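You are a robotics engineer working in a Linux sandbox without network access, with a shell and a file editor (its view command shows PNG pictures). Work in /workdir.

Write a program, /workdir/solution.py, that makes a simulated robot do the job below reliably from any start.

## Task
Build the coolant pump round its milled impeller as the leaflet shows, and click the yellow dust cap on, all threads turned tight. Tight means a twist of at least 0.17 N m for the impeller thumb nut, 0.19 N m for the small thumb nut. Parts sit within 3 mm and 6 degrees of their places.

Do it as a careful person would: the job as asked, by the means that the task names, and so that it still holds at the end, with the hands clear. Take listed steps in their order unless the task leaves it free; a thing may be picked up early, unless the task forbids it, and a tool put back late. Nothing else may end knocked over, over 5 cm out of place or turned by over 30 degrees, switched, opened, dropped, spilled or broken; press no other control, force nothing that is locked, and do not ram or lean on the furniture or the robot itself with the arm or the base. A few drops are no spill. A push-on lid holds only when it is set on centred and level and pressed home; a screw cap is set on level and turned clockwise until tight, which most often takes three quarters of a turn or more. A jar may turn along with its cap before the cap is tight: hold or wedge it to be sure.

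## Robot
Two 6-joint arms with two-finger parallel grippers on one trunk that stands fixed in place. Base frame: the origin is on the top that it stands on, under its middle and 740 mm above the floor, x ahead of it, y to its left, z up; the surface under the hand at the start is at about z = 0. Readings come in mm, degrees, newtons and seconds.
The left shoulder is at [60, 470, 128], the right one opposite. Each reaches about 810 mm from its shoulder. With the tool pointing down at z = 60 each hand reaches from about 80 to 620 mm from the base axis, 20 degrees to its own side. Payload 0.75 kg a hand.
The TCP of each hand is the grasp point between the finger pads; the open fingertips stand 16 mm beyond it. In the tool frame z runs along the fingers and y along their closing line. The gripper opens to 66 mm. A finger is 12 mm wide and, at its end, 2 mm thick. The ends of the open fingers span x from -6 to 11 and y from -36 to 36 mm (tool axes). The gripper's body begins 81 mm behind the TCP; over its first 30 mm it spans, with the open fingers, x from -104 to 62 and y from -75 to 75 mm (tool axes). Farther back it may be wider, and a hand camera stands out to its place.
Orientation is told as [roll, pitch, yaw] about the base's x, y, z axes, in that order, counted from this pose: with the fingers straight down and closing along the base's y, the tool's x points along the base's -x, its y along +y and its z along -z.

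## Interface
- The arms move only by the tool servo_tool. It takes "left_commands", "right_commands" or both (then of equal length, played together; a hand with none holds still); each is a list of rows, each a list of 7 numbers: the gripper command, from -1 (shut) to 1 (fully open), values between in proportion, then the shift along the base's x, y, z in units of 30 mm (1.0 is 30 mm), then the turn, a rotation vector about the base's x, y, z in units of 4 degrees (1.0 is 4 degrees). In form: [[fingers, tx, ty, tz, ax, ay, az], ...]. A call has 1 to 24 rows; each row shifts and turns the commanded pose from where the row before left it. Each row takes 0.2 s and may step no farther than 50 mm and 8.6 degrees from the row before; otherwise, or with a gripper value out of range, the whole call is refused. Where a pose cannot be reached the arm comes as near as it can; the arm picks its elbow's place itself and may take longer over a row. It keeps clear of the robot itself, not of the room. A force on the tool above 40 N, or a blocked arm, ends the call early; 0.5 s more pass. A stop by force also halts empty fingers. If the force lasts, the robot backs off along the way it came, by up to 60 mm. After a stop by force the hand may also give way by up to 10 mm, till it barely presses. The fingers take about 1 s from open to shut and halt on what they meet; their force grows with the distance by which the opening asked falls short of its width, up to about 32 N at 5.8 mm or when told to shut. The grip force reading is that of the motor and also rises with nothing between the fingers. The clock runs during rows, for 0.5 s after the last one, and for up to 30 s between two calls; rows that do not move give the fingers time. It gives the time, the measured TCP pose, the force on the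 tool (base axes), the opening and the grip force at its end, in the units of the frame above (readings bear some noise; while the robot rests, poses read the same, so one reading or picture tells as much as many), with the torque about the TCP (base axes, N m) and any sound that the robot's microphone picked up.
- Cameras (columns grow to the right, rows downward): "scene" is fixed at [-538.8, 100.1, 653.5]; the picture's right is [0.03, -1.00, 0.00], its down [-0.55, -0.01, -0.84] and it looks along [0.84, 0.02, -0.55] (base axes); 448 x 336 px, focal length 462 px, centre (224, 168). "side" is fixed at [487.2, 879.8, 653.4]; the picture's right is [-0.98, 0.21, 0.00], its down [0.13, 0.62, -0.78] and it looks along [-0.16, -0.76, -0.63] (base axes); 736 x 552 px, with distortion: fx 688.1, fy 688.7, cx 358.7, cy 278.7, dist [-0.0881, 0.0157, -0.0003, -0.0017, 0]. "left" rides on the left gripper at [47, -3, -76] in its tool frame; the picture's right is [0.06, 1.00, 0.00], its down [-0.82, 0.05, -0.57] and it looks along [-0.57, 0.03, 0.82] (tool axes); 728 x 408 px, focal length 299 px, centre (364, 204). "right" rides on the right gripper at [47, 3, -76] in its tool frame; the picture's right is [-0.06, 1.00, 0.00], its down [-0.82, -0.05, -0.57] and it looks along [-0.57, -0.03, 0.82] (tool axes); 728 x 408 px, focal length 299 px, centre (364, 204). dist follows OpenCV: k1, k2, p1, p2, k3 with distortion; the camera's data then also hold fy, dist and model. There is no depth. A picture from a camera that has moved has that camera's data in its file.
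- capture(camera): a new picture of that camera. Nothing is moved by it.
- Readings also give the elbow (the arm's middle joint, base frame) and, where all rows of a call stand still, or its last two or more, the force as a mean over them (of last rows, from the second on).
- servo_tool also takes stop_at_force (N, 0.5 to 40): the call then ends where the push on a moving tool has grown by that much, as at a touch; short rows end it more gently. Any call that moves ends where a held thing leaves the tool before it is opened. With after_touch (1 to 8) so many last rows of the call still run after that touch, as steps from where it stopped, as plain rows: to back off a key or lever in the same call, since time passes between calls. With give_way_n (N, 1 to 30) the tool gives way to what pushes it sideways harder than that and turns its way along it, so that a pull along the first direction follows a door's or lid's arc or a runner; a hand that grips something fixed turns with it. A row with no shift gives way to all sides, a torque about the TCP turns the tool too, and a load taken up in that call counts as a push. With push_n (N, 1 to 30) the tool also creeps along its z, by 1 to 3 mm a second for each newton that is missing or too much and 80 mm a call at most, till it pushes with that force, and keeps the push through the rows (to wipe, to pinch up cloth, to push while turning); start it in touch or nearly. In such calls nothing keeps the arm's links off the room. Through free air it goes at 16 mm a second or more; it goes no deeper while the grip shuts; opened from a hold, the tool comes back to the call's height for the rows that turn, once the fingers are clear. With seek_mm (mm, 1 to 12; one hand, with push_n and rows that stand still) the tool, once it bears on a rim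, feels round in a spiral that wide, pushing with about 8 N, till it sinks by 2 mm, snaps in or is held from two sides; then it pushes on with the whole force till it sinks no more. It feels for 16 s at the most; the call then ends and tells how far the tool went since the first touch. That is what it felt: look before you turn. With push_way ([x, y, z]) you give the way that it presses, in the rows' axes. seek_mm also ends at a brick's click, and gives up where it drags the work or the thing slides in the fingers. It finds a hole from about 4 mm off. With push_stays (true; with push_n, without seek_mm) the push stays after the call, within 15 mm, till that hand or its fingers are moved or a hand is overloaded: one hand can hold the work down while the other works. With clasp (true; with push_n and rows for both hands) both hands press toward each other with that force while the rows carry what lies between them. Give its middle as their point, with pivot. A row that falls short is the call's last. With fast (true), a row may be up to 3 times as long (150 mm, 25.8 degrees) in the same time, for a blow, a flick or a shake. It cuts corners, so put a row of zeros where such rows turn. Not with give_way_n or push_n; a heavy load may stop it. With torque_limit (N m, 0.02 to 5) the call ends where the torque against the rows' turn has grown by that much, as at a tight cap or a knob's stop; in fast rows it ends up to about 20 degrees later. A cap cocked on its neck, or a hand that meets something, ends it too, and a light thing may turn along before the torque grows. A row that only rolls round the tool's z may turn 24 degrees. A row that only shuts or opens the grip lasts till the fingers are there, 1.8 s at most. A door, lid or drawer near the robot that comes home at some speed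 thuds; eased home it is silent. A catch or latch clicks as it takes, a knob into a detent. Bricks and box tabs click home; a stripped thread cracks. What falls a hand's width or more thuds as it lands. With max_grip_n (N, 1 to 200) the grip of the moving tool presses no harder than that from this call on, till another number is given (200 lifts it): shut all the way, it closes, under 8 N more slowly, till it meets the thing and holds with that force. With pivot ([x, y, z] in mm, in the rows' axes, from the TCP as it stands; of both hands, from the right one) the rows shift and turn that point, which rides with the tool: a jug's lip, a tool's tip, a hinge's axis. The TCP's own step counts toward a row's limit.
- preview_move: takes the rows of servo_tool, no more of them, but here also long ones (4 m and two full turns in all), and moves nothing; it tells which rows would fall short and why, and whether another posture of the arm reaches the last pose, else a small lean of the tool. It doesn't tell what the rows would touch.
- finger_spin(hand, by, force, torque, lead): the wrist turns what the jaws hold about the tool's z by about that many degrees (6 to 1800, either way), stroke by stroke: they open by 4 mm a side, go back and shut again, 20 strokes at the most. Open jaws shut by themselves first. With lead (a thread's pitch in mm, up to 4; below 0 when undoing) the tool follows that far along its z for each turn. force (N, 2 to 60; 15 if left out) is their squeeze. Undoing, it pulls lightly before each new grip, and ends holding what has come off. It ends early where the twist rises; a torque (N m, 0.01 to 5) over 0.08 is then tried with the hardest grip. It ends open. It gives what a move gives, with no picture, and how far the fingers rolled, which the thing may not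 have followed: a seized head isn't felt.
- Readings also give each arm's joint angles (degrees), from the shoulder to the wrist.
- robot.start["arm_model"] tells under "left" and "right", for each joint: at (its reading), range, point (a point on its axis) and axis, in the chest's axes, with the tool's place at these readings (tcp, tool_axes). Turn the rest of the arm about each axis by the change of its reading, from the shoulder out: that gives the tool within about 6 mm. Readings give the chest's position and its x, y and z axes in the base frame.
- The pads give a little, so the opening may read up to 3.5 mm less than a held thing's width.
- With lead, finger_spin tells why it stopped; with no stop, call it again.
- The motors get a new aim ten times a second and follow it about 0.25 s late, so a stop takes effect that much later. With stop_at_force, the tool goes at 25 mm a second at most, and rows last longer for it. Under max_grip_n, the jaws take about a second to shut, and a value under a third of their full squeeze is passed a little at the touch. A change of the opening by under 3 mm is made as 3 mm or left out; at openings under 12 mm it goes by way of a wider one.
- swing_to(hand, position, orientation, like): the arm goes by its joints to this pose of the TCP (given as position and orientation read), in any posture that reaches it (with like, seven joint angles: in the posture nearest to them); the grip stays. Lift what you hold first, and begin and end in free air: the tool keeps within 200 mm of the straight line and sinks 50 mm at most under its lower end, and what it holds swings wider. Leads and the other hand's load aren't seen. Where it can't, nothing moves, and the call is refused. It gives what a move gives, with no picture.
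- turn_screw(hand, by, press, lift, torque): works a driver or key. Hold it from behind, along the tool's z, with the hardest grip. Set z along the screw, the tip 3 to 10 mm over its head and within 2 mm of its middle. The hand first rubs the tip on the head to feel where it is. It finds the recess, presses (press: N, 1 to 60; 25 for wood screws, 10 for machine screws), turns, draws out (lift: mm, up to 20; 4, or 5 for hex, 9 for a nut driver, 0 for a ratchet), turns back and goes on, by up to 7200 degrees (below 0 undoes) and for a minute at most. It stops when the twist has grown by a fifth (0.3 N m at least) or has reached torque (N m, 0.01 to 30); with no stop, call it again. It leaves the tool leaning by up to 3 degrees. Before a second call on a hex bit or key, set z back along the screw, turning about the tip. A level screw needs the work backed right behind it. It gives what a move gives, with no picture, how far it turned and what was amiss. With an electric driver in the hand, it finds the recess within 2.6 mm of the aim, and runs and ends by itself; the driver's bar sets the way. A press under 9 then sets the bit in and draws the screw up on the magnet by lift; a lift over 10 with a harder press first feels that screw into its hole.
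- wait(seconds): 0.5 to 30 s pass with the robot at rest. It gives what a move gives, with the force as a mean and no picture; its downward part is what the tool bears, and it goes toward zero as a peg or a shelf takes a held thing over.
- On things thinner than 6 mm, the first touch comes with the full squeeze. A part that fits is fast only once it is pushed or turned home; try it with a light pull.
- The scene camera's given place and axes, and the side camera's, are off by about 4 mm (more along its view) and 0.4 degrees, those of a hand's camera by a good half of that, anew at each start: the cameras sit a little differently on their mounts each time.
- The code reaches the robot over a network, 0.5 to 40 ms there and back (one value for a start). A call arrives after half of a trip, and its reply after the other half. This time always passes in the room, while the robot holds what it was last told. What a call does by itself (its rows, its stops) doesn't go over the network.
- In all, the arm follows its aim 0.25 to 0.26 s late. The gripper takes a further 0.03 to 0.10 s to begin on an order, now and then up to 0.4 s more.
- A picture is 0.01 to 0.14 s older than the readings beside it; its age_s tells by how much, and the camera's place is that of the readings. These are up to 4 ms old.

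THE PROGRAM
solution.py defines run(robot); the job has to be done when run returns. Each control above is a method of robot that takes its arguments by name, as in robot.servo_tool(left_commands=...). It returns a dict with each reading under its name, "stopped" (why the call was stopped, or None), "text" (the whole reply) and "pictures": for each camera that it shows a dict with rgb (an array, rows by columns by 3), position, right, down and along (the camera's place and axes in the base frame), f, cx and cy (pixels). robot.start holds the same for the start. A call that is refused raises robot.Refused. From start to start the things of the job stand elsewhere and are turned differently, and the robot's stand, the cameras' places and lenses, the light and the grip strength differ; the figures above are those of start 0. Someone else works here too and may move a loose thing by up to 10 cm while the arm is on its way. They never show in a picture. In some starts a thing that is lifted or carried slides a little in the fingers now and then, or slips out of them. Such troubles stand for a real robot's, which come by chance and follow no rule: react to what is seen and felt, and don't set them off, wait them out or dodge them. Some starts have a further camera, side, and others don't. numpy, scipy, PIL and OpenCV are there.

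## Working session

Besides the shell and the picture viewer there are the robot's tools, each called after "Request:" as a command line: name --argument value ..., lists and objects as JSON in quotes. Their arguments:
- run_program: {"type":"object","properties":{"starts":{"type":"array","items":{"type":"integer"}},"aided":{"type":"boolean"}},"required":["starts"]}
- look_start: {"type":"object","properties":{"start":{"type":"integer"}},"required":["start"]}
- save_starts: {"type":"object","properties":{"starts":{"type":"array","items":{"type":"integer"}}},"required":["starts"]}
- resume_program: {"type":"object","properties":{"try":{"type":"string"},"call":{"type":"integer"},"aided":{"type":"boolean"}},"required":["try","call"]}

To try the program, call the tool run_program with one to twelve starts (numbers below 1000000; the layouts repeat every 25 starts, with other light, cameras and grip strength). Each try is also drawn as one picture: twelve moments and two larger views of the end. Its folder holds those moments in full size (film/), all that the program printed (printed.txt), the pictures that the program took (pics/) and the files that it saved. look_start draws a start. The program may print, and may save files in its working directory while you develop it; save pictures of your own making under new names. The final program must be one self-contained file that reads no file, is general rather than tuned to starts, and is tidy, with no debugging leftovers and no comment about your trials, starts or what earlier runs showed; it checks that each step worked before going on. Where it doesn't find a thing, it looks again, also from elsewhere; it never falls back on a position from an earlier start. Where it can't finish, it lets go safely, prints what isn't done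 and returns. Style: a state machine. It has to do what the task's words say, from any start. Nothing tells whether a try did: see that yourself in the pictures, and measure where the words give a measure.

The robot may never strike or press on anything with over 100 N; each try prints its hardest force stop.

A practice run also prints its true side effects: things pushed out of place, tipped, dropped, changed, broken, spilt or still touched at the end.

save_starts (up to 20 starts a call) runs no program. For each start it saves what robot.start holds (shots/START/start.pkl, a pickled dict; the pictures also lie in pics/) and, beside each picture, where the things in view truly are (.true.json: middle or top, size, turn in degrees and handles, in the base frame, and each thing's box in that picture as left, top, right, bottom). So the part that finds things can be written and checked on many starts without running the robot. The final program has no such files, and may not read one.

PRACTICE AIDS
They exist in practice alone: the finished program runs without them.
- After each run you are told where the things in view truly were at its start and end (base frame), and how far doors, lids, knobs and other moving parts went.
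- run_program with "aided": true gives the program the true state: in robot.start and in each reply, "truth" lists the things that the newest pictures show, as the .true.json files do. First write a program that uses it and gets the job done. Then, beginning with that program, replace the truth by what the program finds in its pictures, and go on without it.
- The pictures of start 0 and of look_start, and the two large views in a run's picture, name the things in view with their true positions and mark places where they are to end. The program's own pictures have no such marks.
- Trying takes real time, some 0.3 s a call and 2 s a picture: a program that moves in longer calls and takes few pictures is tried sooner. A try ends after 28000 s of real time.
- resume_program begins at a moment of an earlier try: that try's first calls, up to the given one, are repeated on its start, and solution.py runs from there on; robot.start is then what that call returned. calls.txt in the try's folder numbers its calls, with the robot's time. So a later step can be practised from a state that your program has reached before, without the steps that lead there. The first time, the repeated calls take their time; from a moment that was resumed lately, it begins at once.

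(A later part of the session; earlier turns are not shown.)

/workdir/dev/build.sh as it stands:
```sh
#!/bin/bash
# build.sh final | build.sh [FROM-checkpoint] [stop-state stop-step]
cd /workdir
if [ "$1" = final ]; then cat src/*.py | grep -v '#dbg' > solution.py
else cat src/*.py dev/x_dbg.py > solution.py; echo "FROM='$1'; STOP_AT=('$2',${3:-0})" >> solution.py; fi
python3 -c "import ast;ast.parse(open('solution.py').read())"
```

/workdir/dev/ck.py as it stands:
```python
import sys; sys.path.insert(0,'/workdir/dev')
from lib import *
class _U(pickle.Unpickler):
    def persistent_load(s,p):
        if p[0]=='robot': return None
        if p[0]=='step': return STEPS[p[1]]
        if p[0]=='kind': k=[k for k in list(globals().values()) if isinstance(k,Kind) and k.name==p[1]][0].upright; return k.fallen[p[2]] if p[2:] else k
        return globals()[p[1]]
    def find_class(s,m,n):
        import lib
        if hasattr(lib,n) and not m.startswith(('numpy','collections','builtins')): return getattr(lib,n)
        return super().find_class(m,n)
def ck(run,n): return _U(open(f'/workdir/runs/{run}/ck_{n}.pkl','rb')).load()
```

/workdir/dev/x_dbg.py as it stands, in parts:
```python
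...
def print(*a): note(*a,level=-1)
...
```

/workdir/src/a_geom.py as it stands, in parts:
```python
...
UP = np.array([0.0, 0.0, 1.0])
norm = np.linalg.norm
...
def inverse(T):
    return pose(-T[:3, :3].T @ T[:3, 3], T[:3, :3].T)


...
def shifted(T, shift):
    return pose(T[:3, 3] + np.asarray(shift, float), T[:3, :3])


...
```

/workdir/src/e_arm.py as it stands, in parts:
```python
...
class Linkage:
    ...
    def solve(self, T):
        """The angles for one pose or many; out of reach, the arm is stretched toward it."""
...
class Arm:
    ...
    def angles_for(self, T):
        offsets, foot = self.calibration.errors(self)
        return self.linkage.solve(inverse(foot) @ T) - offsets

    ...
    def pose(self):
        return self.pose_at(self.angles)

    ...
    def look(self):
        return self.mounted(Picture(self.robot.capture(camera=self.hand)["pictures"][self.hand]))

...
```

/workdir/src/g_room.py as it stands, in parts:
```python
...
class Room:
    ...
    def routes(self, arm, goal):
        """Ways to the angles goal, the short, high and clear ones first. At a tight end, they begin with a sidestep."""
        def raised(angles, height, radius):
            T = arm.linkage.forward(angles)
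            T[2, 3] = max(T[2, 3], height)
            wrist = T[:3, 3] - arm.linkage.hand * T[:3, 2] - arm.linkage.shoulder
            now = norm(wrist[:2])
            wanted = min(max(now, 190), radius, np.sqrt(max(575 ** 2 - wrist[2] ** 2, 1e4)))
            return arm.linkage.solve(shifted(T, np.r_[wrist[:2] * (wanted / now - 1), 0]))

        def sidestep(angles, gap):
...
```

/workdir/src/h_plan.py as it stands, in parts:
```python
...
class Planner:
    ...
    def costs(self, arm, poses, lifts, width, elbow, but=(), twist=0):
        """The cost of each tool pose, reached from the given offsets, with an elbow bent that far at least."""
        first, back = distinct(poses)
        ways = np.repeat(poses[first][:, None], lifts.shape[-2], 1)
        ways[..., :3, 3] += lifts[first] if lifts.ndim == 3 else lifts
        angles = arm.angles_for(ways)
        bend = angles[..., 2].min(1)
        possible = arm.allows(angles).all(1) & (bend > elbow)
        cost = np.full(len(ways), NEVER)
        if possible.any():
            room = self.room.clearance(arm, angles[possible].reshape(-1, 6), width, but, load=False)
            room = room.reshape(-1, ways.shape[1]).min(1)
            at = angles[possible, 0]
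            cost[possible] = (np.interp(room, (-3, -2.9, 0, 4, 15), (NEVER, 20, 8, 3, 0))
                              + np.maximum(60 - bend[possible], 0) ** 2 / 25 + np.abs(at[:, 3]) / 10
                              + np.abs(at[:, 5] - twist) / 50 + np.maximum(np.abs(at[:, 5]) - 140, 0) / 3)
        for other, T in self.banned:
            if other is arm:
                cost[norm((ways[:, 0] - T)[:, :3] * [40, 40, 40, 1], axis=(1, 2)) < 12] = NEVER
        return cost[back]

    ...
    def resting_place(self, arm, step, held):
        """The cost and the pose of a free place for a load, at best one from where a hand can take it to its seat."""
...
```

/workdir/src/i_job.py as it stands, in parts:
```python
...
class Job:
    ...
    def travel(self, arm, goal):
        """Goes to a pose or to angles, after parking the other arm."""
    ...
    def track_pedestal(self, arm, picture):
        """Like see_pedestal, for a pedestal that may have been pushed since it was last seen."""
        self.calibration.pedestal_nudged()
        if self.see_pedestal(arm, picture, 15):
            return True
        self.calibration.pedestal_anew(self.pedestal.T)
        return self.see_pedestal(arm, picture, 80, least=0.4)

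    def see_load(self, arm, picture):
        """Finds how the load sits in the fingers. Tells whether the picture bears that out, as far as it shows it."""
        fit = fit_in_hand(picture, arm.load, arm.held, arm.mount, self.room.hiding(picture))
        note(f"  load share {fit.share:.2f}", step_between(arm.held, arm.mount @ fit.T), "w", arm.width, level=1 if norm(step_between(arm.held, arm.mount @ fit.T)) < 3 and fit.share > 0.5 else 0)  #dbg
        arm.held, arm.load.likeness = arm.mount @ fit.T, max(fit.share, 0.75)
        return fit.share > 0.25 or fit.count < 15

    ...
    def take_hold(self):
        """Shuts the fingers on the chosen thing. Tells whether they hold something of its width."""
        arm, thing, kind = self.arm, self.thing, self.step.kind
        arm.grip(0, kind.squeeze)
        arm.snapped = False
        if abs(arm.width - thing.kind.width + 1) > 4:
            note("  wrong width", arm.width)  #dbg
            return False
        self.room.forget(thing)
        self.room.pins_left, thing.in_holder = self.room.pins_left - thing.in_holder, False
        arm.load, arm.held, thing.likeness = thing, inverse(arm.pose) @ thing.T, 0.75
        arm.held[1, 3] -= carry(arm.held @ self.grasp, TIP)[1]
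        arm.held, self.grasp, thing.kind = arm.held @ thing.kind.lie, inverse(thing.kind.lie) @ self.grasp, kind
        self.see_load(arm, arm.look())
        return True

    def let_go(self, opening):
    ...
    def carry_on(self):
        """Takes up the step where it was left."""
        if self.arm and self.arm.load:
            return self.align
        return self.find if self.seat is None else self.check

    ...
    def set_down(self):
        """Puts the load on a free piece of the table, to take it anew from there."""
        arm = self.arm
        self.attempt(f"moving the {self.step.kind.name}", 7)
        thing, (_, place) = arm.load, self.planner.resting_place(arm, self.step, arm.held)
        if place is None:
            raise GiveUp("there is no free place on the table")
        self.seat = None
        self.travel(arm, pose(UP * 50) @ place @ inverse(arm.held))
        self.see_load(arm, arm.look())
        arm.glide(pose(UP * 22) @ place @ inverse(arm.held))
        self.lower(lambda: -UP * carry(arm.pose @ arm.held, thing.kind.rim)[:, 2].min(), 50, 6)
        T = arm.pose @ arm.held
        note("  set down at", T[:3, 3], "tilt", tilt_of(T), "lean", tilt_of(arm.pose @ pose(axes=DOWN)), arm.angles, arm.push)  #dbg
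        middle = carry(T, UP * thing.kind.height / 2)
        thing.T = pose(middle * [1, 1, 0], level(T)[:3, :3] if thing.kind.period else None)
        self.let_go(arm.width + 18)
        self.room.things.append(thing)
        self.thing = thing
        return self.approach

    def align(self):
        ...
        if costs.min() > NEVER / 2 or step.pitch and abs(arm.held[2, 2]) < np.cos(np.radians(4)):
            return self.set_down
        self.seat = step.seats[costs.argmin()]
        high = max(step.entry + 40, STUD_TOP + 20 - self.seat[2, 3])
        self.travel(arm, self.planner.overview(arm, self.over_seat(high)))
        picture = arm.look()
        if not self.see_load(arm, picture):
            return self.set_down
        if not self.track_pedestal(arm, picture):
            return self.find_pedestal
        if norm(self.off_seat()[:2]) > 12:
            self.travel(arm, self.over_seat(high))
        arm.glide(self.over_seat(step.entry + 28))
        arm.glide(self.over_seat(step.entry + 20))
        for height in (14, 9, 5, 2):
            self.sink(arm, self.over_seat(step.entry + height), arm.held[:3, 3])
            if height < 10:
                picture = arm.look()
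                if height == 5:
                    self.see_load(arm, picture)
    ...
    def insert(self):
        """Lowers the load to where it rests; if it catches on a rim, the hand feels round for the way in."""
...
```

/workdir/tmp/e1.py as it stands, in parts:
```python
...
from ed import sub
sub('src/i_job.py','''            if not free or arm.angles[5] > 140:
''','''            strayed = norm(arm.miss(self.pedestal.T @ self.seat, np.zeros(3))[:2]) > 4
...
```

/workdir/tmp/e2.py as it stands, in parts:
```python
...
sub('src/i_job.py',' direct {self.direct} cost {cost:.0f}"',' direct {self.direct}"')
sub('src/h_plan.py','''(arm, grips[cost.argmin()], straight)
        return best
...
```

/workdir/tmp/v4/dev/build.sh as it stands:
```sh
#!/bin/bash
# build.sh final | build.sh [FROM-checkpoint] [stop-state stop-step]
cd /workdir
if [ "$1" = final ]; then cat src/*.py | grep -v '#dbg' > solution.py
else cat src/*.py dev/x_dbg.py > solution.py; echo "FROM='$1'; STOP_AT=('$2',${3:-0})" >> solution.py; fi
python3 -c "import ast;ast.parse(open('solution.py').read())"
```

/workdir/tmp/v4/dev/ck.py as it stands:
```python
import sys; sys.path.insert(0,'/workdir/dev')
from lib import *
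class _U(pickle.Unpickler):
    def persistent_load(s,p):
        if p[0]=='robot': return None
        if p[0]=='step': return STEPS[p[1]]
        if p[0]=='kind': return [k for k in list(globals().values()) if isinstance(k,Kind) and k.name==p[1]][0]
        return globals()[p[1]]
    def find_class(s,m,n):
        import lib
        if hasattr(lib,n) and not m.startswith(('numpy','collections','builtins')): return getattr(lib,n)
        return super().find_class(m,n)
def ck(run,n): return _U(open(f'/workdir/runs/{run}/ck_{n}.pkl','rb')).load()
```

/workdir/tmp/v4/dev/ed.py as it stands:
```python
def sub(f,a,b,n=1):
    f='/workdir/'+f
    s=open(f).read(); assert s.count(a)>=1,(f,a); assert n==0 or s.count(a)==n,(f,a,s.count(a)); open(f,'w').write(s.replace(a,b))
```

```bash
cd /workdir; awk -F'[][]' '$2>=419' runs/050_start43005/log.txt | grep -v '^[23] ' | cut -c1-230 | head -120
```

```text
0 [419] == check impeller thumb nut t=483
1 [420]   pedestal True share 0.71 n 127 [-0.4  0.1  0.1  0.1 -0.2 -0.2]
0 [420]  CHECK impeller thumb nut share 0.70 n 39 [-0.1 -0.3 -0.5  0.3  0.3 -0. ] seat 0.70 others 0.60
0 [420]    truth impeller thumb nut [ 0.  0. 99.] [89.0, 110.0] tilt 0 ped [276.0, 50.0] -135.00
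0 [420] == next_step casing t=0
0 [420] == find casing t=0
0 [420] == approach casing t=0
0 [420]  plan left lean -40 direct False [-26.8  45.5  62.9 -41.8  77.7 102.9] [450.9 127.4  -0.9]
1 [423]   sees casing-casing 453,127 0.89/1.4
1 [423]  plan left lean -40 direct False [-26.8  45.7  62.7 -41.8  77.6 102.7] [452.5 127.3  -1.5]
0 [424] == pick casing t=0
1 [428]   spot share 0.90 [ 0.  -0.6  0.3  0.4 -0.1 -0.1]
1 [432]   at grasp [-0.1 -0.2 -0.1  0.3  0.2 -0.3]
0 [434]   load share 0.79 [ 1.7  2.   0.1  0.4 -0.1  2. ] w 8.70
1 [437]   load share 0.77 [-0.  -0.   0.   0.1 -0.  -0.1] w 8.70
0 [437] == set_down casing t=0
0 [439]   stopped: stopped in row 9 (left hand): the held thing left the tool; the commanded pose is now the measured one
-1 [439] Trouble: the casing has slipped out of the fingers
0 [439] == recover casing t=504
0 [442] == carry_on casing t=507
0 [442] == find casing t=507
0 [442] == search casing t=507
1 [446]   sees dowel-holder 51,-98 0.86/0.4, inlet-cover 228,-171 0.77/0.4, small-nut 132,-231 0.92/0.4, small-nut 154,147 0.91/0.4, casing-casing 372,224 0.71/0.3, small-nut 155,-368 0.87/0.4, dust-cap -101,-231 0.79/0.5
1 [446]   sees dowel-holder 54,-101 0.84/0.4, inlet-cover 230,-173 0.72/0.4, casing-casing 370,223 0.68/0.4, small-nut 135,-234 0.82/0.4, small-nut 152,144 0.81/0.4, small-nut 160,-371 0.76/0.4, dust-cap -97,-236 0.64/0.4
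0 [446] == find casing t=0
0 [446] == approach casing t=0
0 [446]  plan left lean 0 direct True [-42.2  12.1 111.1  -0.5  57.6  48.8] [369.9 222.7  -1.7]
1 [450]   sees casing-casing 370,225 0.81/1.3
1 [450]  plan left lean 0 direct True [-41.9  11.7 111.6  -0.5  57.6  49.6] [369.5 225.1  -0.8]
0 [451] == pick casing t=0
1 [455]   spot share 0.88 [ 0.3 -0.3 -0.1  0.2  0.   0.2]
1 [459]   at grasp [-0.8 -0.7 -0.5  0.2  0.2  0.1]
1 [461]   load share 0.86 [ 0.2  0.2 -0.1  0.2  0.  -0.8] w 8.40
1 [464]   load share 0.86 [ 0.2  0.3 -0.2  0.2 -0.3 -0.3] w 8.40
0 [464] == align casing t=0
1 [464]   overview [48.2 44.5 74.9 86.9 30.6 34.2 44.7 39.7]
1 [467]   load share 0.80 [-0.   0.1 -0.1  0.  -0.1 -0.1] w 8.40
1 [467]   pedestal True share 0.68 n 48 [ 0.   0.  -0.4  0.1  0.2  0.1]
1 [472]   pedestal True share 0.74 n 53 [-0.2  0.  -0.2 -0.1 -0.  -0.1]
1 [474]   load share 0.79 [ 0.  -0.  -0.1 -0.   0.  -0.1] w 8.40
1 [476]   off 2 [-0.6 -0.   0.5] [0.1 0.2 0.1]
0 [476] == insert casing t=0
1 [489]   lower 3.00 [-0.7 -0.1 -0.4] [2.2, -6.1, 9.8]
0 [489] == release casing t=549
0 [492] == check casing t=554
1 [493]   pedestal True share 0.74 n 69 [-0.3  0.4  0.2  0.  -0.   0.1]
0 [493]  CHECK casing share 0.88 n 110 [-0.2 -0.7 -0.6 -0.  -0.  -0.1] seat 0.88 others 0.44
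0 [493]    truth pump casing [ 2.1  0.7 60. ] [40.0, 80.0] tilt 0 ped [276.0, 50.0] -135.00
0 [493] == next_step inlet cover t=0
0 [493] == find inlet cover t=0
0 [493] == approach inlet cover t=0
0 [493]  plan left lean -40 direct False [-76.1  42.8  69.2   5.1  29.   -8.2] [ 227.  -169.8    0.7]
1 [496]   sees inlet-cover 228,-169 0.77/1.4
1 [496]  plan left lean -40 direct False [-76.1  42.8  69.4   5.4  28.9  -8.6] [ 227.9 -168.9    0.1]
0 [497] == pick inlet cover t=0
1 [501]   spot share 0.86 [-0.1 -0.1  0.2 -0.   0.1  0. ]
1 [505]   at grasp [-1.6  0.3 -0.2 -0.  -0.2 -0.2]
1 [507]   load share 0.85 [ 0.1  0.3  0.   0.1  0.1 -0.3] w 33.40
1 [510]   load share 0.84 [ 0.  0.  0. -0. -0.  0.] w 33.40
0 [510] == set_down inlet cover t=0
0 [511]   preview left hand would fall short: row 20 (row 20: joint 5 at its end (1 is at the shoulder); short by 6.0 mm and 2.0 degrees; another posture of the arm reaches the last pose)
0 [512]   preview left hand would fall short: row 20 (row 20: joint 5 at its end (1 is at the shoulder); short by 8.0 mm and 0.0 degrees; another posture of the arm reaches the last pose)
0 [513]   preview left hand would fall short: row 17, 18, 19, 20 (row 17: joint 5 at its end (1 is at the shoulder); short by 6.0 mm and 2.0 degrees; another posture of the arm reaches the last pose)
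0 [513]   detours [(24, 10), (29, 10), (30, 10), (30, 10)]
0 [514]   preview left hand would fall short: row 19 (row 19: joint 5 at its end (1 is at the shoulder); short by 7.0 mm and 2.0 degrees; another posture of the arm reaches the last pose)
0 [515]   preview left hand would fall short: row 20 (row 20: joint 5 at its end (1 is at the shoulder); short by 6.0 mm and 2.0 degrees; another posture of the arm reaches the last pose)
0 [516]   preview left hand would fall short: row 20 (row 20: joint 5 at its end (1 is at the shoulder); short by 6.0 mm and 2.0 degrees; another posture of the arm reaches the last pose)
0 [517]   preview left hand would fall short: row 20 (row 20: joint 5 at its end (1 is at the shoulder); short by 6.0 mm and 2.0 degrees; another posture of the arm reaches the last pose)
0 [518]   preview left hand would fall short: row 17, 18, 19, 20 (row 17: joint 5 at its end (1 is at the shoulder); short by 19.0 mm and 6.0 degrees; another posture of the arm reaches the last pose)
0 [519]   preview left hand would fall short: row 20 (row 20: joint 5 at its end (1 is at the shoulder); short by 8.0 mm and 0.0 degrees; another posture of the arm reaches the last pose)
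0 [520]   preview left hand would fall short: row 17, 18, 19, 20 (row 17: joint 5 at its end (1 is at the shoulder); short by 6.0 mm and 2.0 degrees; another posture of the arm reaches the last pose)
0 [521]   preview left hand would fall short: row 18 (row 18: joint 5 at its end (1 is at the shoulder); short by 12.0 mm and 4.0 degrees; another posture of the arm reaches the last pose)
0 [522]   preview left hand would fall short: row 17, 18, 19, 20 (row 17: joint 5 at its end (1 is at the shoulder); short by 6.0 mm and 2.0 degrees; another posture of the arm reaches the last pose)
0 [523]   preview left hand would fall short: row 20 (row 20: joint 5 at its end (1 is at the shoulder); short by 8.0 mm and 0.0 degrees; another posture of the arm reaches the last pose)
-1 [523] Trouble: the left arm finds no way
0 [523] == recover inlet cover t=0
0 [524] == carry_on inlet cover t=578
0 [524] == align inlet cover t=578
1 [524]   overview [6.8 0.  2.8 2.5 3.  1.  3.  0. ]
1 [527]   load share 0.82 [ 0.   0.3 -0.1  0.   0.   0.1] w 33.40
0 [527]   pedestal hidden
0 [527]   pedestal False share 0.66 n 8 [ 6.2  0.4 -1.1 -0.8 -0.4  5.9]
0 [527] == find_pedestal inlet cover t=0
1 [531]   sees dowel-holder 51,-98 0.85/0.4, small-nut 132,-231 0.92/0.4, small-nut 154,147 0.91/0.4, small-nut 155,-368 0.85/0.4, dust-cap -101,-231 0.80/0.5
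1 [531]   sees dowel-holder 54,-101 0.84/0.4, small-nut 152,144 0.83/0.4, small-nut 135,-234 0.83/0.4, small-nut 160,-371 0.78/0.4, dust-cap -97,-236 0.64/0.4, bronze-spacer 434,336 0.38/0.3
0 [531] == calibrate inlet cover t=0
1 [535]   pedestal True share 0.70 n 50 [ 0.9 -1.5 -0.9  0.6 -0.4  0.1]
1 [535]   sees dowel-holder 53,-97 0.64/1.1
0 [535] offsets left [-0.1  0.1 -0.   0.5 -0.9  0.1] [ 278.3   50.8 -134.9]
0 [535] == carry_on inlet cover t=0
0 [535] == align inlet cover t=0
1 [535]   overview [6.8 0.  2.2 1.  3.  1.  2.  0. ]
1 [538]   load share 0.83 [ 0.1  0.2 -0.1  0.1 -0.  -0.2] w 33.40
0 [538]   pedestal hidden
0 [538]   pedestal False share 0.57 n 11 [ 8.1  2.  -1.7 -1.1 -0.3  7.8]
0 [538] == find_pedestal inlet cover t=0
1 [542]   sees dowel-holder 51,-98 0.86/0.4, small-nut 132,-231 0.92/0.4, small-nut 154,147 0.91/0.4, small-nut 155,-368 0.84/0.4, dust-cap -101,-231 0.81/0.5
1 [542]   sees dowel-holder 54,-101 0.85/0.4, small-nut 152,144 0.83/0.4, small-nut 135,-234 0.81/0.4, small-nut 160,-371 0.76/0.4, dust-cap -97,-236 0.64/0.4, bronze-spacer 427,333 0.33/0.3
0 [542] == calibrate inlet cover t=0
1 [546]   pedestal True share 0.70 n 48 [-0.2 -1.3 -0.5  1.  -0.2 -0.1]
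1 [546]   sees dowel-holder 54,-97 0.65/1.1
0 [546] offsets left [-0.1  0.1 -0.1  0.5 -0.9  0.1] [ 278.5   50.9 -134.9]
0 [546] == carry_on inlet cover t=0
0 [546] == align inlet cover t=0
1 [546]   overview [6.8 0.  2.2 1.  2.5 0.  2.  0. ]
1 [549]   load share 0.83 [-0.   0.2 -0.1  0.   0.1 -0. ] w 33.40
0 [549]   pedestal hidden
0 [549]   pedestal False share 0.52 n 8 [ 7.8 -1.   1.1 -2.2 -1.8  5.8]
0 [549] == find_pedestal inlet cover t=0
1 [553]   sees dowel-holder 51,-98 0.86/0.4, small-nut 132,-231 0.92/0.4, small-nut 154,147 0.90/0.4, small-nut 155,-368 0.85/0.4, dust-cap -101,-231 0.80/0.5, dowel-holder 491,472 0.37/0.3
1 [553]   sees dowel-holder 54,-101 0.85/0.4, small-nut 152,144 0.84/0.4, small-nut 135,-234 0.82/0.4, small-nut 160,-371 0.76/0.4, dust-cap -97,-236 0.64/0.4, bronze-spacer 433,336 0.38/0.3
0 [553] == calibrate inlet cover t=0
1 [557]   pedestal True share 0.67 n 50 [ 0.5 -1.4 -0.8  0.9 -0.1 -0.1]
1 [557]   sees dowel-holder 53,-97 0.65/1.1
0 [557] offsets left [-0.1  0.1 -0.1  0.5 -0.9  0.1] [ 278.3   50.5 -135. ]
0 [557] == carry_on inlet cover t=0
0 [557] == align inlet cover t=0
1 [557]   overview [6.8 0.  2.2 1.  2.5 0.  1.  0. ]
1 [560]   load share 0.82 [ 0.   0.1 -0.1 -0.   0.   0.1] w 33.40
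0 [560]   pedestal hidden
```

```bash
cd /workdir && cat > tmp/q1.py <<'E'
import sys; sys.path.insert(0,'/workdir/dev')
from ck import *
n,truth,job,name=ck('050_start43005',510)
room,pl,arm=job.room,job.planner,job.arm
t=time.time(); c,place=pl.resting_place(arm,job.step,arm.held); print(c,place[:3,3],time.time()-t)
T=pose(UP*50)@place@inverse(arm.held)
print(arm.angles, arm.angles_for(T), arm.angles_for(place@inverse(arm.held)))
p=next(room.routes(arm,arm.angles_for(T))); print(p)
E
python3 tmp/q1.py; grep -h "set down at" runs/0[34]*/log.txt runs/050*/log.txt | awk '{print}' | sed 's/.*lean \([0-9.]*\) \[/\1 /; s/\]//' | awk '{print $1, $5, $6}' | sort -k3 -n | head -40 | tr '\n' ';'; echo; grep -h "preview" runs/04[0-9]*/log.txt runs/050*/log.txt | sed 's/.*(row [0-9]*: //; s/; short.*//' | sort | uniq -c; grep -c "preview" runs/04[0-9]*/log.txt runs/050*/log.txt | grep -v ':0'
```

```text
8.383548468134872 [405. 195.   0.] 3.0634844303131104
[-76.3   35.3   72.89   5.06  32.18  -8.36] [-26.68  40.53  63.42 -27.26 107.17 137.35] [-26.68  44.01  66.96 -26.54 100.88 140.55]
[[-76.3   34.79  70.05   4.83  35.52  -8.04]
 [-76.3   33.74  64.21   4.36  42.4   -7.38]
 [-76.3   32.69  58.43   3.9   49.21  -6.72]
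 [-76.3   31.75  53.22   3.48  55.34  -6.13]
 [-76.3   31.07  49.45   3.18  59.79  -5.7 ]
 [-75.17  30.82  47.99   2.22  63.04  -2.6 ]
 [-73.    30.83  47.99   0.59  65.98   3.03]
 [-70.75  30.85  47.99  -1.09  69.02   8.85]
 [-68.46  30.86  47.99  -2.81  72.12  14.79]
 [-66.07  30.88  47.99  -4.59  75.35  20.99]
 [-63.64  30.9   47.99  -6.41  78.63  27.28]
 [-61.11  30.91  47.99  -8.3   82.05  33.84]
 [-58.53  30.93  47.99 -10.23  85.54  40.53]
 [-55.9   30.95  47.99 -12.21  89.11  47.36]
 [-53.19  30.97  47.99 -14.24  92.77  54.39]
 [-50.44  30.99  47.99 -16.29  96.48  61.5 ]
 [-47.66  31.01  47.99 -18.37 100.24  68.71]
 [-44.86  31.03  47.99 -20.47 104.04  75.99]
 [-42.04  31.05  47.99 -22.57 107.84  83.27]
 [-39.23  31.07  47.99 -24.68 111.65  90.57]
 [-36.44  31.09  47.99 -26.77 115.42  97.8 ]
 [-33.67  31.11  47.99 -28.84 119.16 104.97]
 [-30.93  31.12  47.99 -30.89 122.88 112.09]
 [-28.24  31.14  47.99 -32.9  126.51 119.06]
 [-26.68  31.72  48.91 -33.66 127.34 123.96]
 [-26.68  33.25  51.43 -32.55 123.83 126.29]
 [-26.68  35.12  54.52 -31.19 119.55 129.13]
 [-26.68  37.29  58.09 -29.61 114.58 132.43]
 [-26.68  39.47  61.68 -28.03 109.58 135.75]
 [-26.68  40.53  63.42 -27.26 107.17 137.35]]
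42.50 72.2 9.7;39.19 -27.6 10.;39.28 45.9 11.2;38.81 41.7 11.6;40.51 25. 12.1;40.69 -49.8 12.3;40.86 25.3 12.4;31.71 -4.6 13.;41.88 9.8 13.7;38.49 -36.4 15.9;16.57 2. 27.1;16.10 2.5 28.2;16.57 -0.2 28.6;16.20 0.7 30.6;8.11 -5.7 31.9;7.60 -4.6 32.5;8.15 -2.6 32.9;8.36 -5.4 33.;8.16 -5.9 33.4;7.34 -1.4 34.2;51.34 -90.9 40.1;7.42 1. 41.9;6.93 0.1 42.;7.94 -1.8 47.8;7.45 -0.3 48.4;47.27 -70.3 48.7;60.32 105. 48.7;7.42 -1.4 49.3;7.79 -0.4 49.7;0.22 -6.1 51.5;0.41 -5.4 51.5;7.10 -0.6 53.2;7.22 -1.3 54.;1.65 -2.2 58.1;1.03 0.9 58.7;5.83 0.1 58.7;2.32 1.3 60.1;1.90 -1.7 60.3;0.10 2. 60.5;0.33 -1. 60.9;
     23 joint 5 at its end (1 is at the shoulder)
     15 the arm would meet the robot's body
runs/040_start602/log.txt:1
runs/040_start604/log.txt:1
runs/040_start605/log.txt:2
runs/040_start606/log.txt:1
runs/040_start608/log.txt:1
runs/042_start20802/log.txt:1
runs/042_start20803/log.txt:1
runs/042_start20804/log.txt:1
runs/042_start20805/log.txt:1
runs/042_start20808/log.txt:1
runs/043_start20805/log.txt:1
runs/048_start42003/log.txt:1
runs/050_start43005/log.txt:13
runs/050_start43008/log.txt:2
runs/050_start43013/log.txt:8
runs/050_start43019/log.txt:2
```

```bash
cd /workdir && for r in runs/050_*; do echo "== $r"; grep -A12 "lean -40" $r/log.txt | grep -E "== pick|spot|at grasp|load share|wrong|Trouble|stopped" | cut -c1-110 | awk '/== pick/{printf "\n%s ", $0; next} /spot/{printf " | spot %s", $5} /at grasp/{sub(/.*at grasp/,""); printf " | %s", $0} /^0.*load share/{sub(/.*load share/,""); printf " | LOAD %s", $0} /wrong|Trouble|stopped/{printf " | %s", $0}' | cut -c1-200; done
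```

```text
== runs/050_start43000

0 [39] == pick shaft seal t=0  | spot 0.81 |  [ 1.2 -0.7  1.3 -0.5 -0.  -0.2]
0 [118] == pick bronze spacer t=0  | spot 0.72 |  [-0.5  0.5 -0.9 -0.   0.2  0. ]
0 [318] == pick impeller thumb nut t=0  | spot 0.78 |  [-0.8  0.6 -0.8 -0.   0.5 -0.3]
0 [445] == pick casing t=0  | spot 0.82 |  [-0.3 -0.6 -0.7 -0.1  0.2  0.1] | LOAD  0.78 [-3.3  2.3 -0.1  0.1 -0.1 -3.5] w 8.70 | LOAD  0.77 [-1.4  1.5 -1.4  2.2  0.8 -0.6] w 8.50
0 [526] == pick inlet cover t=0  | spot 0.85 |  [ 0.8  0.4  1.1 -0.1  0.1 -0.7]
0 [601] == pick small thumb nut t=0  | spot 0.76 |  [-0.3 -0.   0.1 -0.4 -0.   0. ]
0 [727] == pick small thumb nut t=0  | spot 0.80 |  [ 1.2  1.8  0.6 -0.4 -0.  -0.3]
0 [855] == pick small thumb nut t=0  | spot 0.77 |  [-0.8  0.   0.1  0.1  0.1 -0.1]
0 [976] == pick dust cap t=0  | spot 0.88 |  [ 0.4 -1.   1.3 -0.2  0.3 -0.1]
== runs/050_start43002

0 [36] == pick shaft seal t=0  | spot 0.67 |  [-1.   0.3 -1.4 -0.2 -0.3  0.2]
0 [390] == pick casing t=0  | spot 0.84 |  [-0.8 -0.5 -1.1 -0.9  0.6  0.6] | LOAD  0.75 [-0.1  2.6  0.   0.   0.6 -4.3] w 8.20
0 [473] == pick inlet cover t=0  | spot 0.82 |  [-0.6  0.1  0.5  0.1  0.3 -0. ]
0 [558] == pick small thumb nut t=0  | spot 0.76 |  [-1.8 -0.4 -0.5  0.6  0.6 -0.6]
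0 [775] == pick small thumb nut t=0  | spot 0.81 |  [-1.2  1.1  0.1  0.2 -0.1 -0. ] | LOAD  0.78 [ 2.  -2.3 -1.4 -1.2 -1.4 -0.3] w 23.00
== runs/050_start43005

0 [215] == pick impeller t=0  | spot 0.93 |  [-0.4  0.4 -0.3 -0.9  0.6  0.2]
0 [293] == pick impeller thumb nut t=0  | spot 0.74 |  [ 0.3 -0.3  0.  -0.1  0.1  0.1] | LOAD  0.47 [-0.1  0.   0.3  0.  -0.1  0. ] w 20.50
0 [424] == pick casing t=0  | spot 0.90 |  [-0.1 -0.2 -0.1  0.3  0.2 -0.3] | LOAD  0.79 [ 1.7  2.   0.1  0.4 -0.1  2. ] w 8.70 | 0 [439]   stopped: stopped in row 9 (left hand): the held thing left th
0 [497] == pick inlet cover t=0  | spot 0.86 |  [-1.6  0.3 -0.2 -0.  -0.2 -0.2]
== runs/050_start43008

0 [99] == pick bronze spacer t=0  | spot 0.81 |  [0.6 0.1 1.7 0.  0.1 0.2]
0 [303] == pick impeller thumb nut t=0  | spot 0.76 |  [-0.3 -0.1 -0.7 -0.4 -0.6  0.5] | 0 [318]   stopped: stopped in row 10 (left hand): the held thing left the tool; the commanded pose is now the  
0 [421] == pick casing t=0  | spot 0.91 |  [-1.2  1.4 -0.7 -0.2 -0.   0.3] | LOAD  0.84 [ 0.3 -3.8  0.1 -0.2 -0.1  2.6] w 8.60 | LOAD  0.12 [ 0.   0.1 -0.1 -0.1  0.1  0.1] w 8.30 | 0 [438]   stopped: 
0 [509] == pick inlet cover t=0  | spot 0.85 |  [-0.2 -0.  -0.2  0.   0.4  0.3] | LOAD  0.15 [-0.1 -0.1  0.2 -0.3  0.1 -0.2] w 33.10
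0 [582] == pick small thumb nut t=0  | spot 0.80 |  [-0.4 -0.2 -0.7 -0.1  0.2 -0.2]
0 [704] == pick small thumb nut t=0  | spot 0.75 |  [-1.4 -0.5 -0.9  0.3  0.5 -0. ]
0 [842] == pick small thumb nut t=0  | spot 0.80 |  [-0.4 -0.  -0.2 -0.1  0.4  0.1]
== runs/050_start43013

0 [40] == pick shaft seal t=0  | spot 0.06
0 [58] == pick shaft seal t=0  | spot 0.85 |  [ 0.3 -0.   0.2  0.8 -0.7 -0.8]
0 [337] == pick impeller thumb nut t=0  | spot 0.78 |  [ 0.3  0.4 -0.2 -0.3  0.  -0.2]
0 [454] == pick casing t=0  | spot 0.78 |  [-1.5 -1.1 -0.7  0.   0.2  0. ] | LOAD  0.79 [ 1.9 -1.8  0.5 -0.   0.4 -3. ] w 8.70 | LOAD  0.83 [ 3.3 -2.  -0.7 -2.5 -4.2 -1.6] w 8.60
0 [535] == pick inlet cover t=0  | spot 0.87 |  [ 2.1  0.4  1.3  0.4 -0.1 -0.4]
0 [1063] == pick dust cap t=0  | spot 0.92 |  [ 0.2 -0.  -0.6 -0.   0.2  0. ]
== runs/050_start43019

0 [259] == pick impeller t=0  | spot 0.90 |  [-0.1  0.7 -0.6  0.2  0.2  0.1]
0 [337] == pick impeller thumb nut t=0  | spot 0.70 |  [-0.2  0.5 -0.8  0.4  0.4  0. ]
0 [468] == pick casing t=0  | spot 0.89 |  [-0.5  0.8 -0.9  0.5 -0.2 -0.6] | LOAD  0.78 [ 2.1  2.2  0.2  0.5 -0.   2.6] w 8.80 | LOAD  0.80 [ 1.3  1.4 -0.8  2.  -1.5  0.6] w 8.80
0 [548] == pick inlet cover t=0  | spot 0.85 |  [-0.5 -0.   0.   0.3 -0.1  0.3]
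0 [632] == pick small thumb nut t=0  | spot 0.74 |  [-0.8  2.2 -1.  -0.1  0.2  0.1]
0 [852] == pick small thumb nut t=0  | spot 0.77 |  [-0.2 -0.2 -0.5 -0.1  0.2 -0.2]
0 [973] == pick dust cap t=0  | spot 0.91 |  [ 2.  -0.7  0.8  0.  -0.4  0.2]
```

```bash
cd /workdir && python3 - <<'E'
import sys; sys.path.insert(0,'dev')
from ed import sub
sub('src/g_room.py','''            return arm.linkage.solve(shifted(T, np.r_[wrist[:2] * (wanted / now - 1), 0]))
''','''            angles = arm.linkage.solve(shifted(T, np.r_[wrist[:2] * (wanted / now - 1), 0]))
            return np.clip(angles, arm.LOWEST, arm.HIGHEST)
''')
sub('src/h_plan.py','''                              + np.abs(at[:, 5] - twist) / 50 + np.maximum(np.abs(at[:, 5]) - 140, 0) / 3)
''','''                              + np.maximum(np.abs(at[:, 4] - 65) - 40, 0) / 2
                              + np.abs(at[:, 5] - twist) / 50 + np.maximum(np.abs(at[:, 5]) - 140, 0) / 3)
''')
sub('src/i_job.py','''        if self.arm and self.arm.load:
            return self.align
        return self.find if''','''        if self.arm and self.arm.load:
            return self.align if self.direct else self.set_down
        return self.find if''')
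sub('src/i_job.py','''        self.see_load(arm, arm.look())
        return self.align if self.direct else self.set_down
''','''        self.see_load(arm, arm.look())
        return self.carry_on
''')
sub('src/i_job.py','''        self.travel(arm, pose(UP * 50) @ place @ inverse(arm.held))
        self.see_load''','''        try:
            self.travel(arm, pose(UP * 50) @ place @ inverse(arm.held))
        except NoWay:
            self.planner.banned.append((arm, place @ inverse(arm.held)))
            return self.set_down
        self.see_load''')
sub('src/i_job.py','''        if not self.track_pedestal(arm, picture):
            return self.find_pedestal
        if norm(self.off''','''        if not self.track_pedestal(arm, picture):
            self.direct = not self.tries["finding the pedestal"]    # if it happens again, the load may be what hides it
            return self.find_pedestal
        if norm(self.off''')
E
for f in runs/0[3-5]*/printed.txt; do n=$(grep -c "slipped" $f); if [ $n -gt 0 ]; then echo "$(dirname $f | sed 's/runs.//'): $(grep slipped $f | sed 's/.*Trouble: the //; s/ has slipped.*//' | tr '\n' ',') -> $(grep -E 'built|Giving' $f | sed 's/^\[[0-9]*\] //' | head -1)"; fi; done
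```

```text
033_start401: small thumb nut, -> The pump is built.
033_start409: impeller,impeller, -> Giving up: finding the impeller has failed 6 times
034_start500: dowel pin,dowel pin, -> Giving up: finding the dowel pin has failed 6 times
034_start501: dowel pin, -> Giving up: finding the dowel pin has failed 6 times
034_start503: impeller thumb nut,inlet cover, -> Giving up: finding the inlet cover has failed 6 times
034_start505: shaft seal, -> Giving up: finding the shaft seal has failed 6 times
034_start508: bronze spacer,dowel pin, -> Giving up: finding the dowel pin has failed 6 times
034_start509: bronze spacer,dowel pin, -> Giving up: finding the dowel pin has failed 6 times
034_start514: shaft seal, -> Giving up: finding the shaft seal has failed 6 times
034_start515: shaft seal,impeller,impeller thumb nut,inlet cover, -> The pump is built.
034_start518: shaft seal, -> Giving up: finding the shaft seal has failed 6 times
034_start519: casing, -> Giving up: finding the casing has failed 6 times
034_start521: bronze spacer,impeller thumb nut,small thumb nut,dust cap, -> The pump is built.
034_start523: dowel pin,impeller,impeller thumb nut,inlet cover, -> Giving up: finding the inlet cover has failed 6 times
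039_start0: impeller, -> The pump is built.
040_start600: impeller thumb nut, -> The pump is built.
040_start608: small thumb nut, -> The pump is built.
041_start713: impeller, -> The pump is built.
042_start20801: impeller, -> The pump is built.
042_start20802: impeller, -> The pump is built.
043_start30034: inlet cover, -> The pump is built.
044_start40007: small thumb nut, -> The pump is built.
044_start40008: impeller thumb nut, -> The pump is built.
046_start41014: impeller thumb nut, -> The pump is built.
046_start41020: shaft seal, -> Giving up: finding the shaft seal has failed 6 times
048_start41020: impeller, -> The pump is built.
050_start43005: casing, -> Giving up: finding the pedestal has failed 5 times
050_start43008: impeller thumb nut,casing, -> The pump is built.
050_start43013: bronze spacer,small thumb nut, -> The pump is built.
```

```bash
cd /workdir && tar czf bak/v15.tgz src dev && dev/build.sh final && awk 'length>120' solution.py && dev/build.sh
```

```text
(no output)
```

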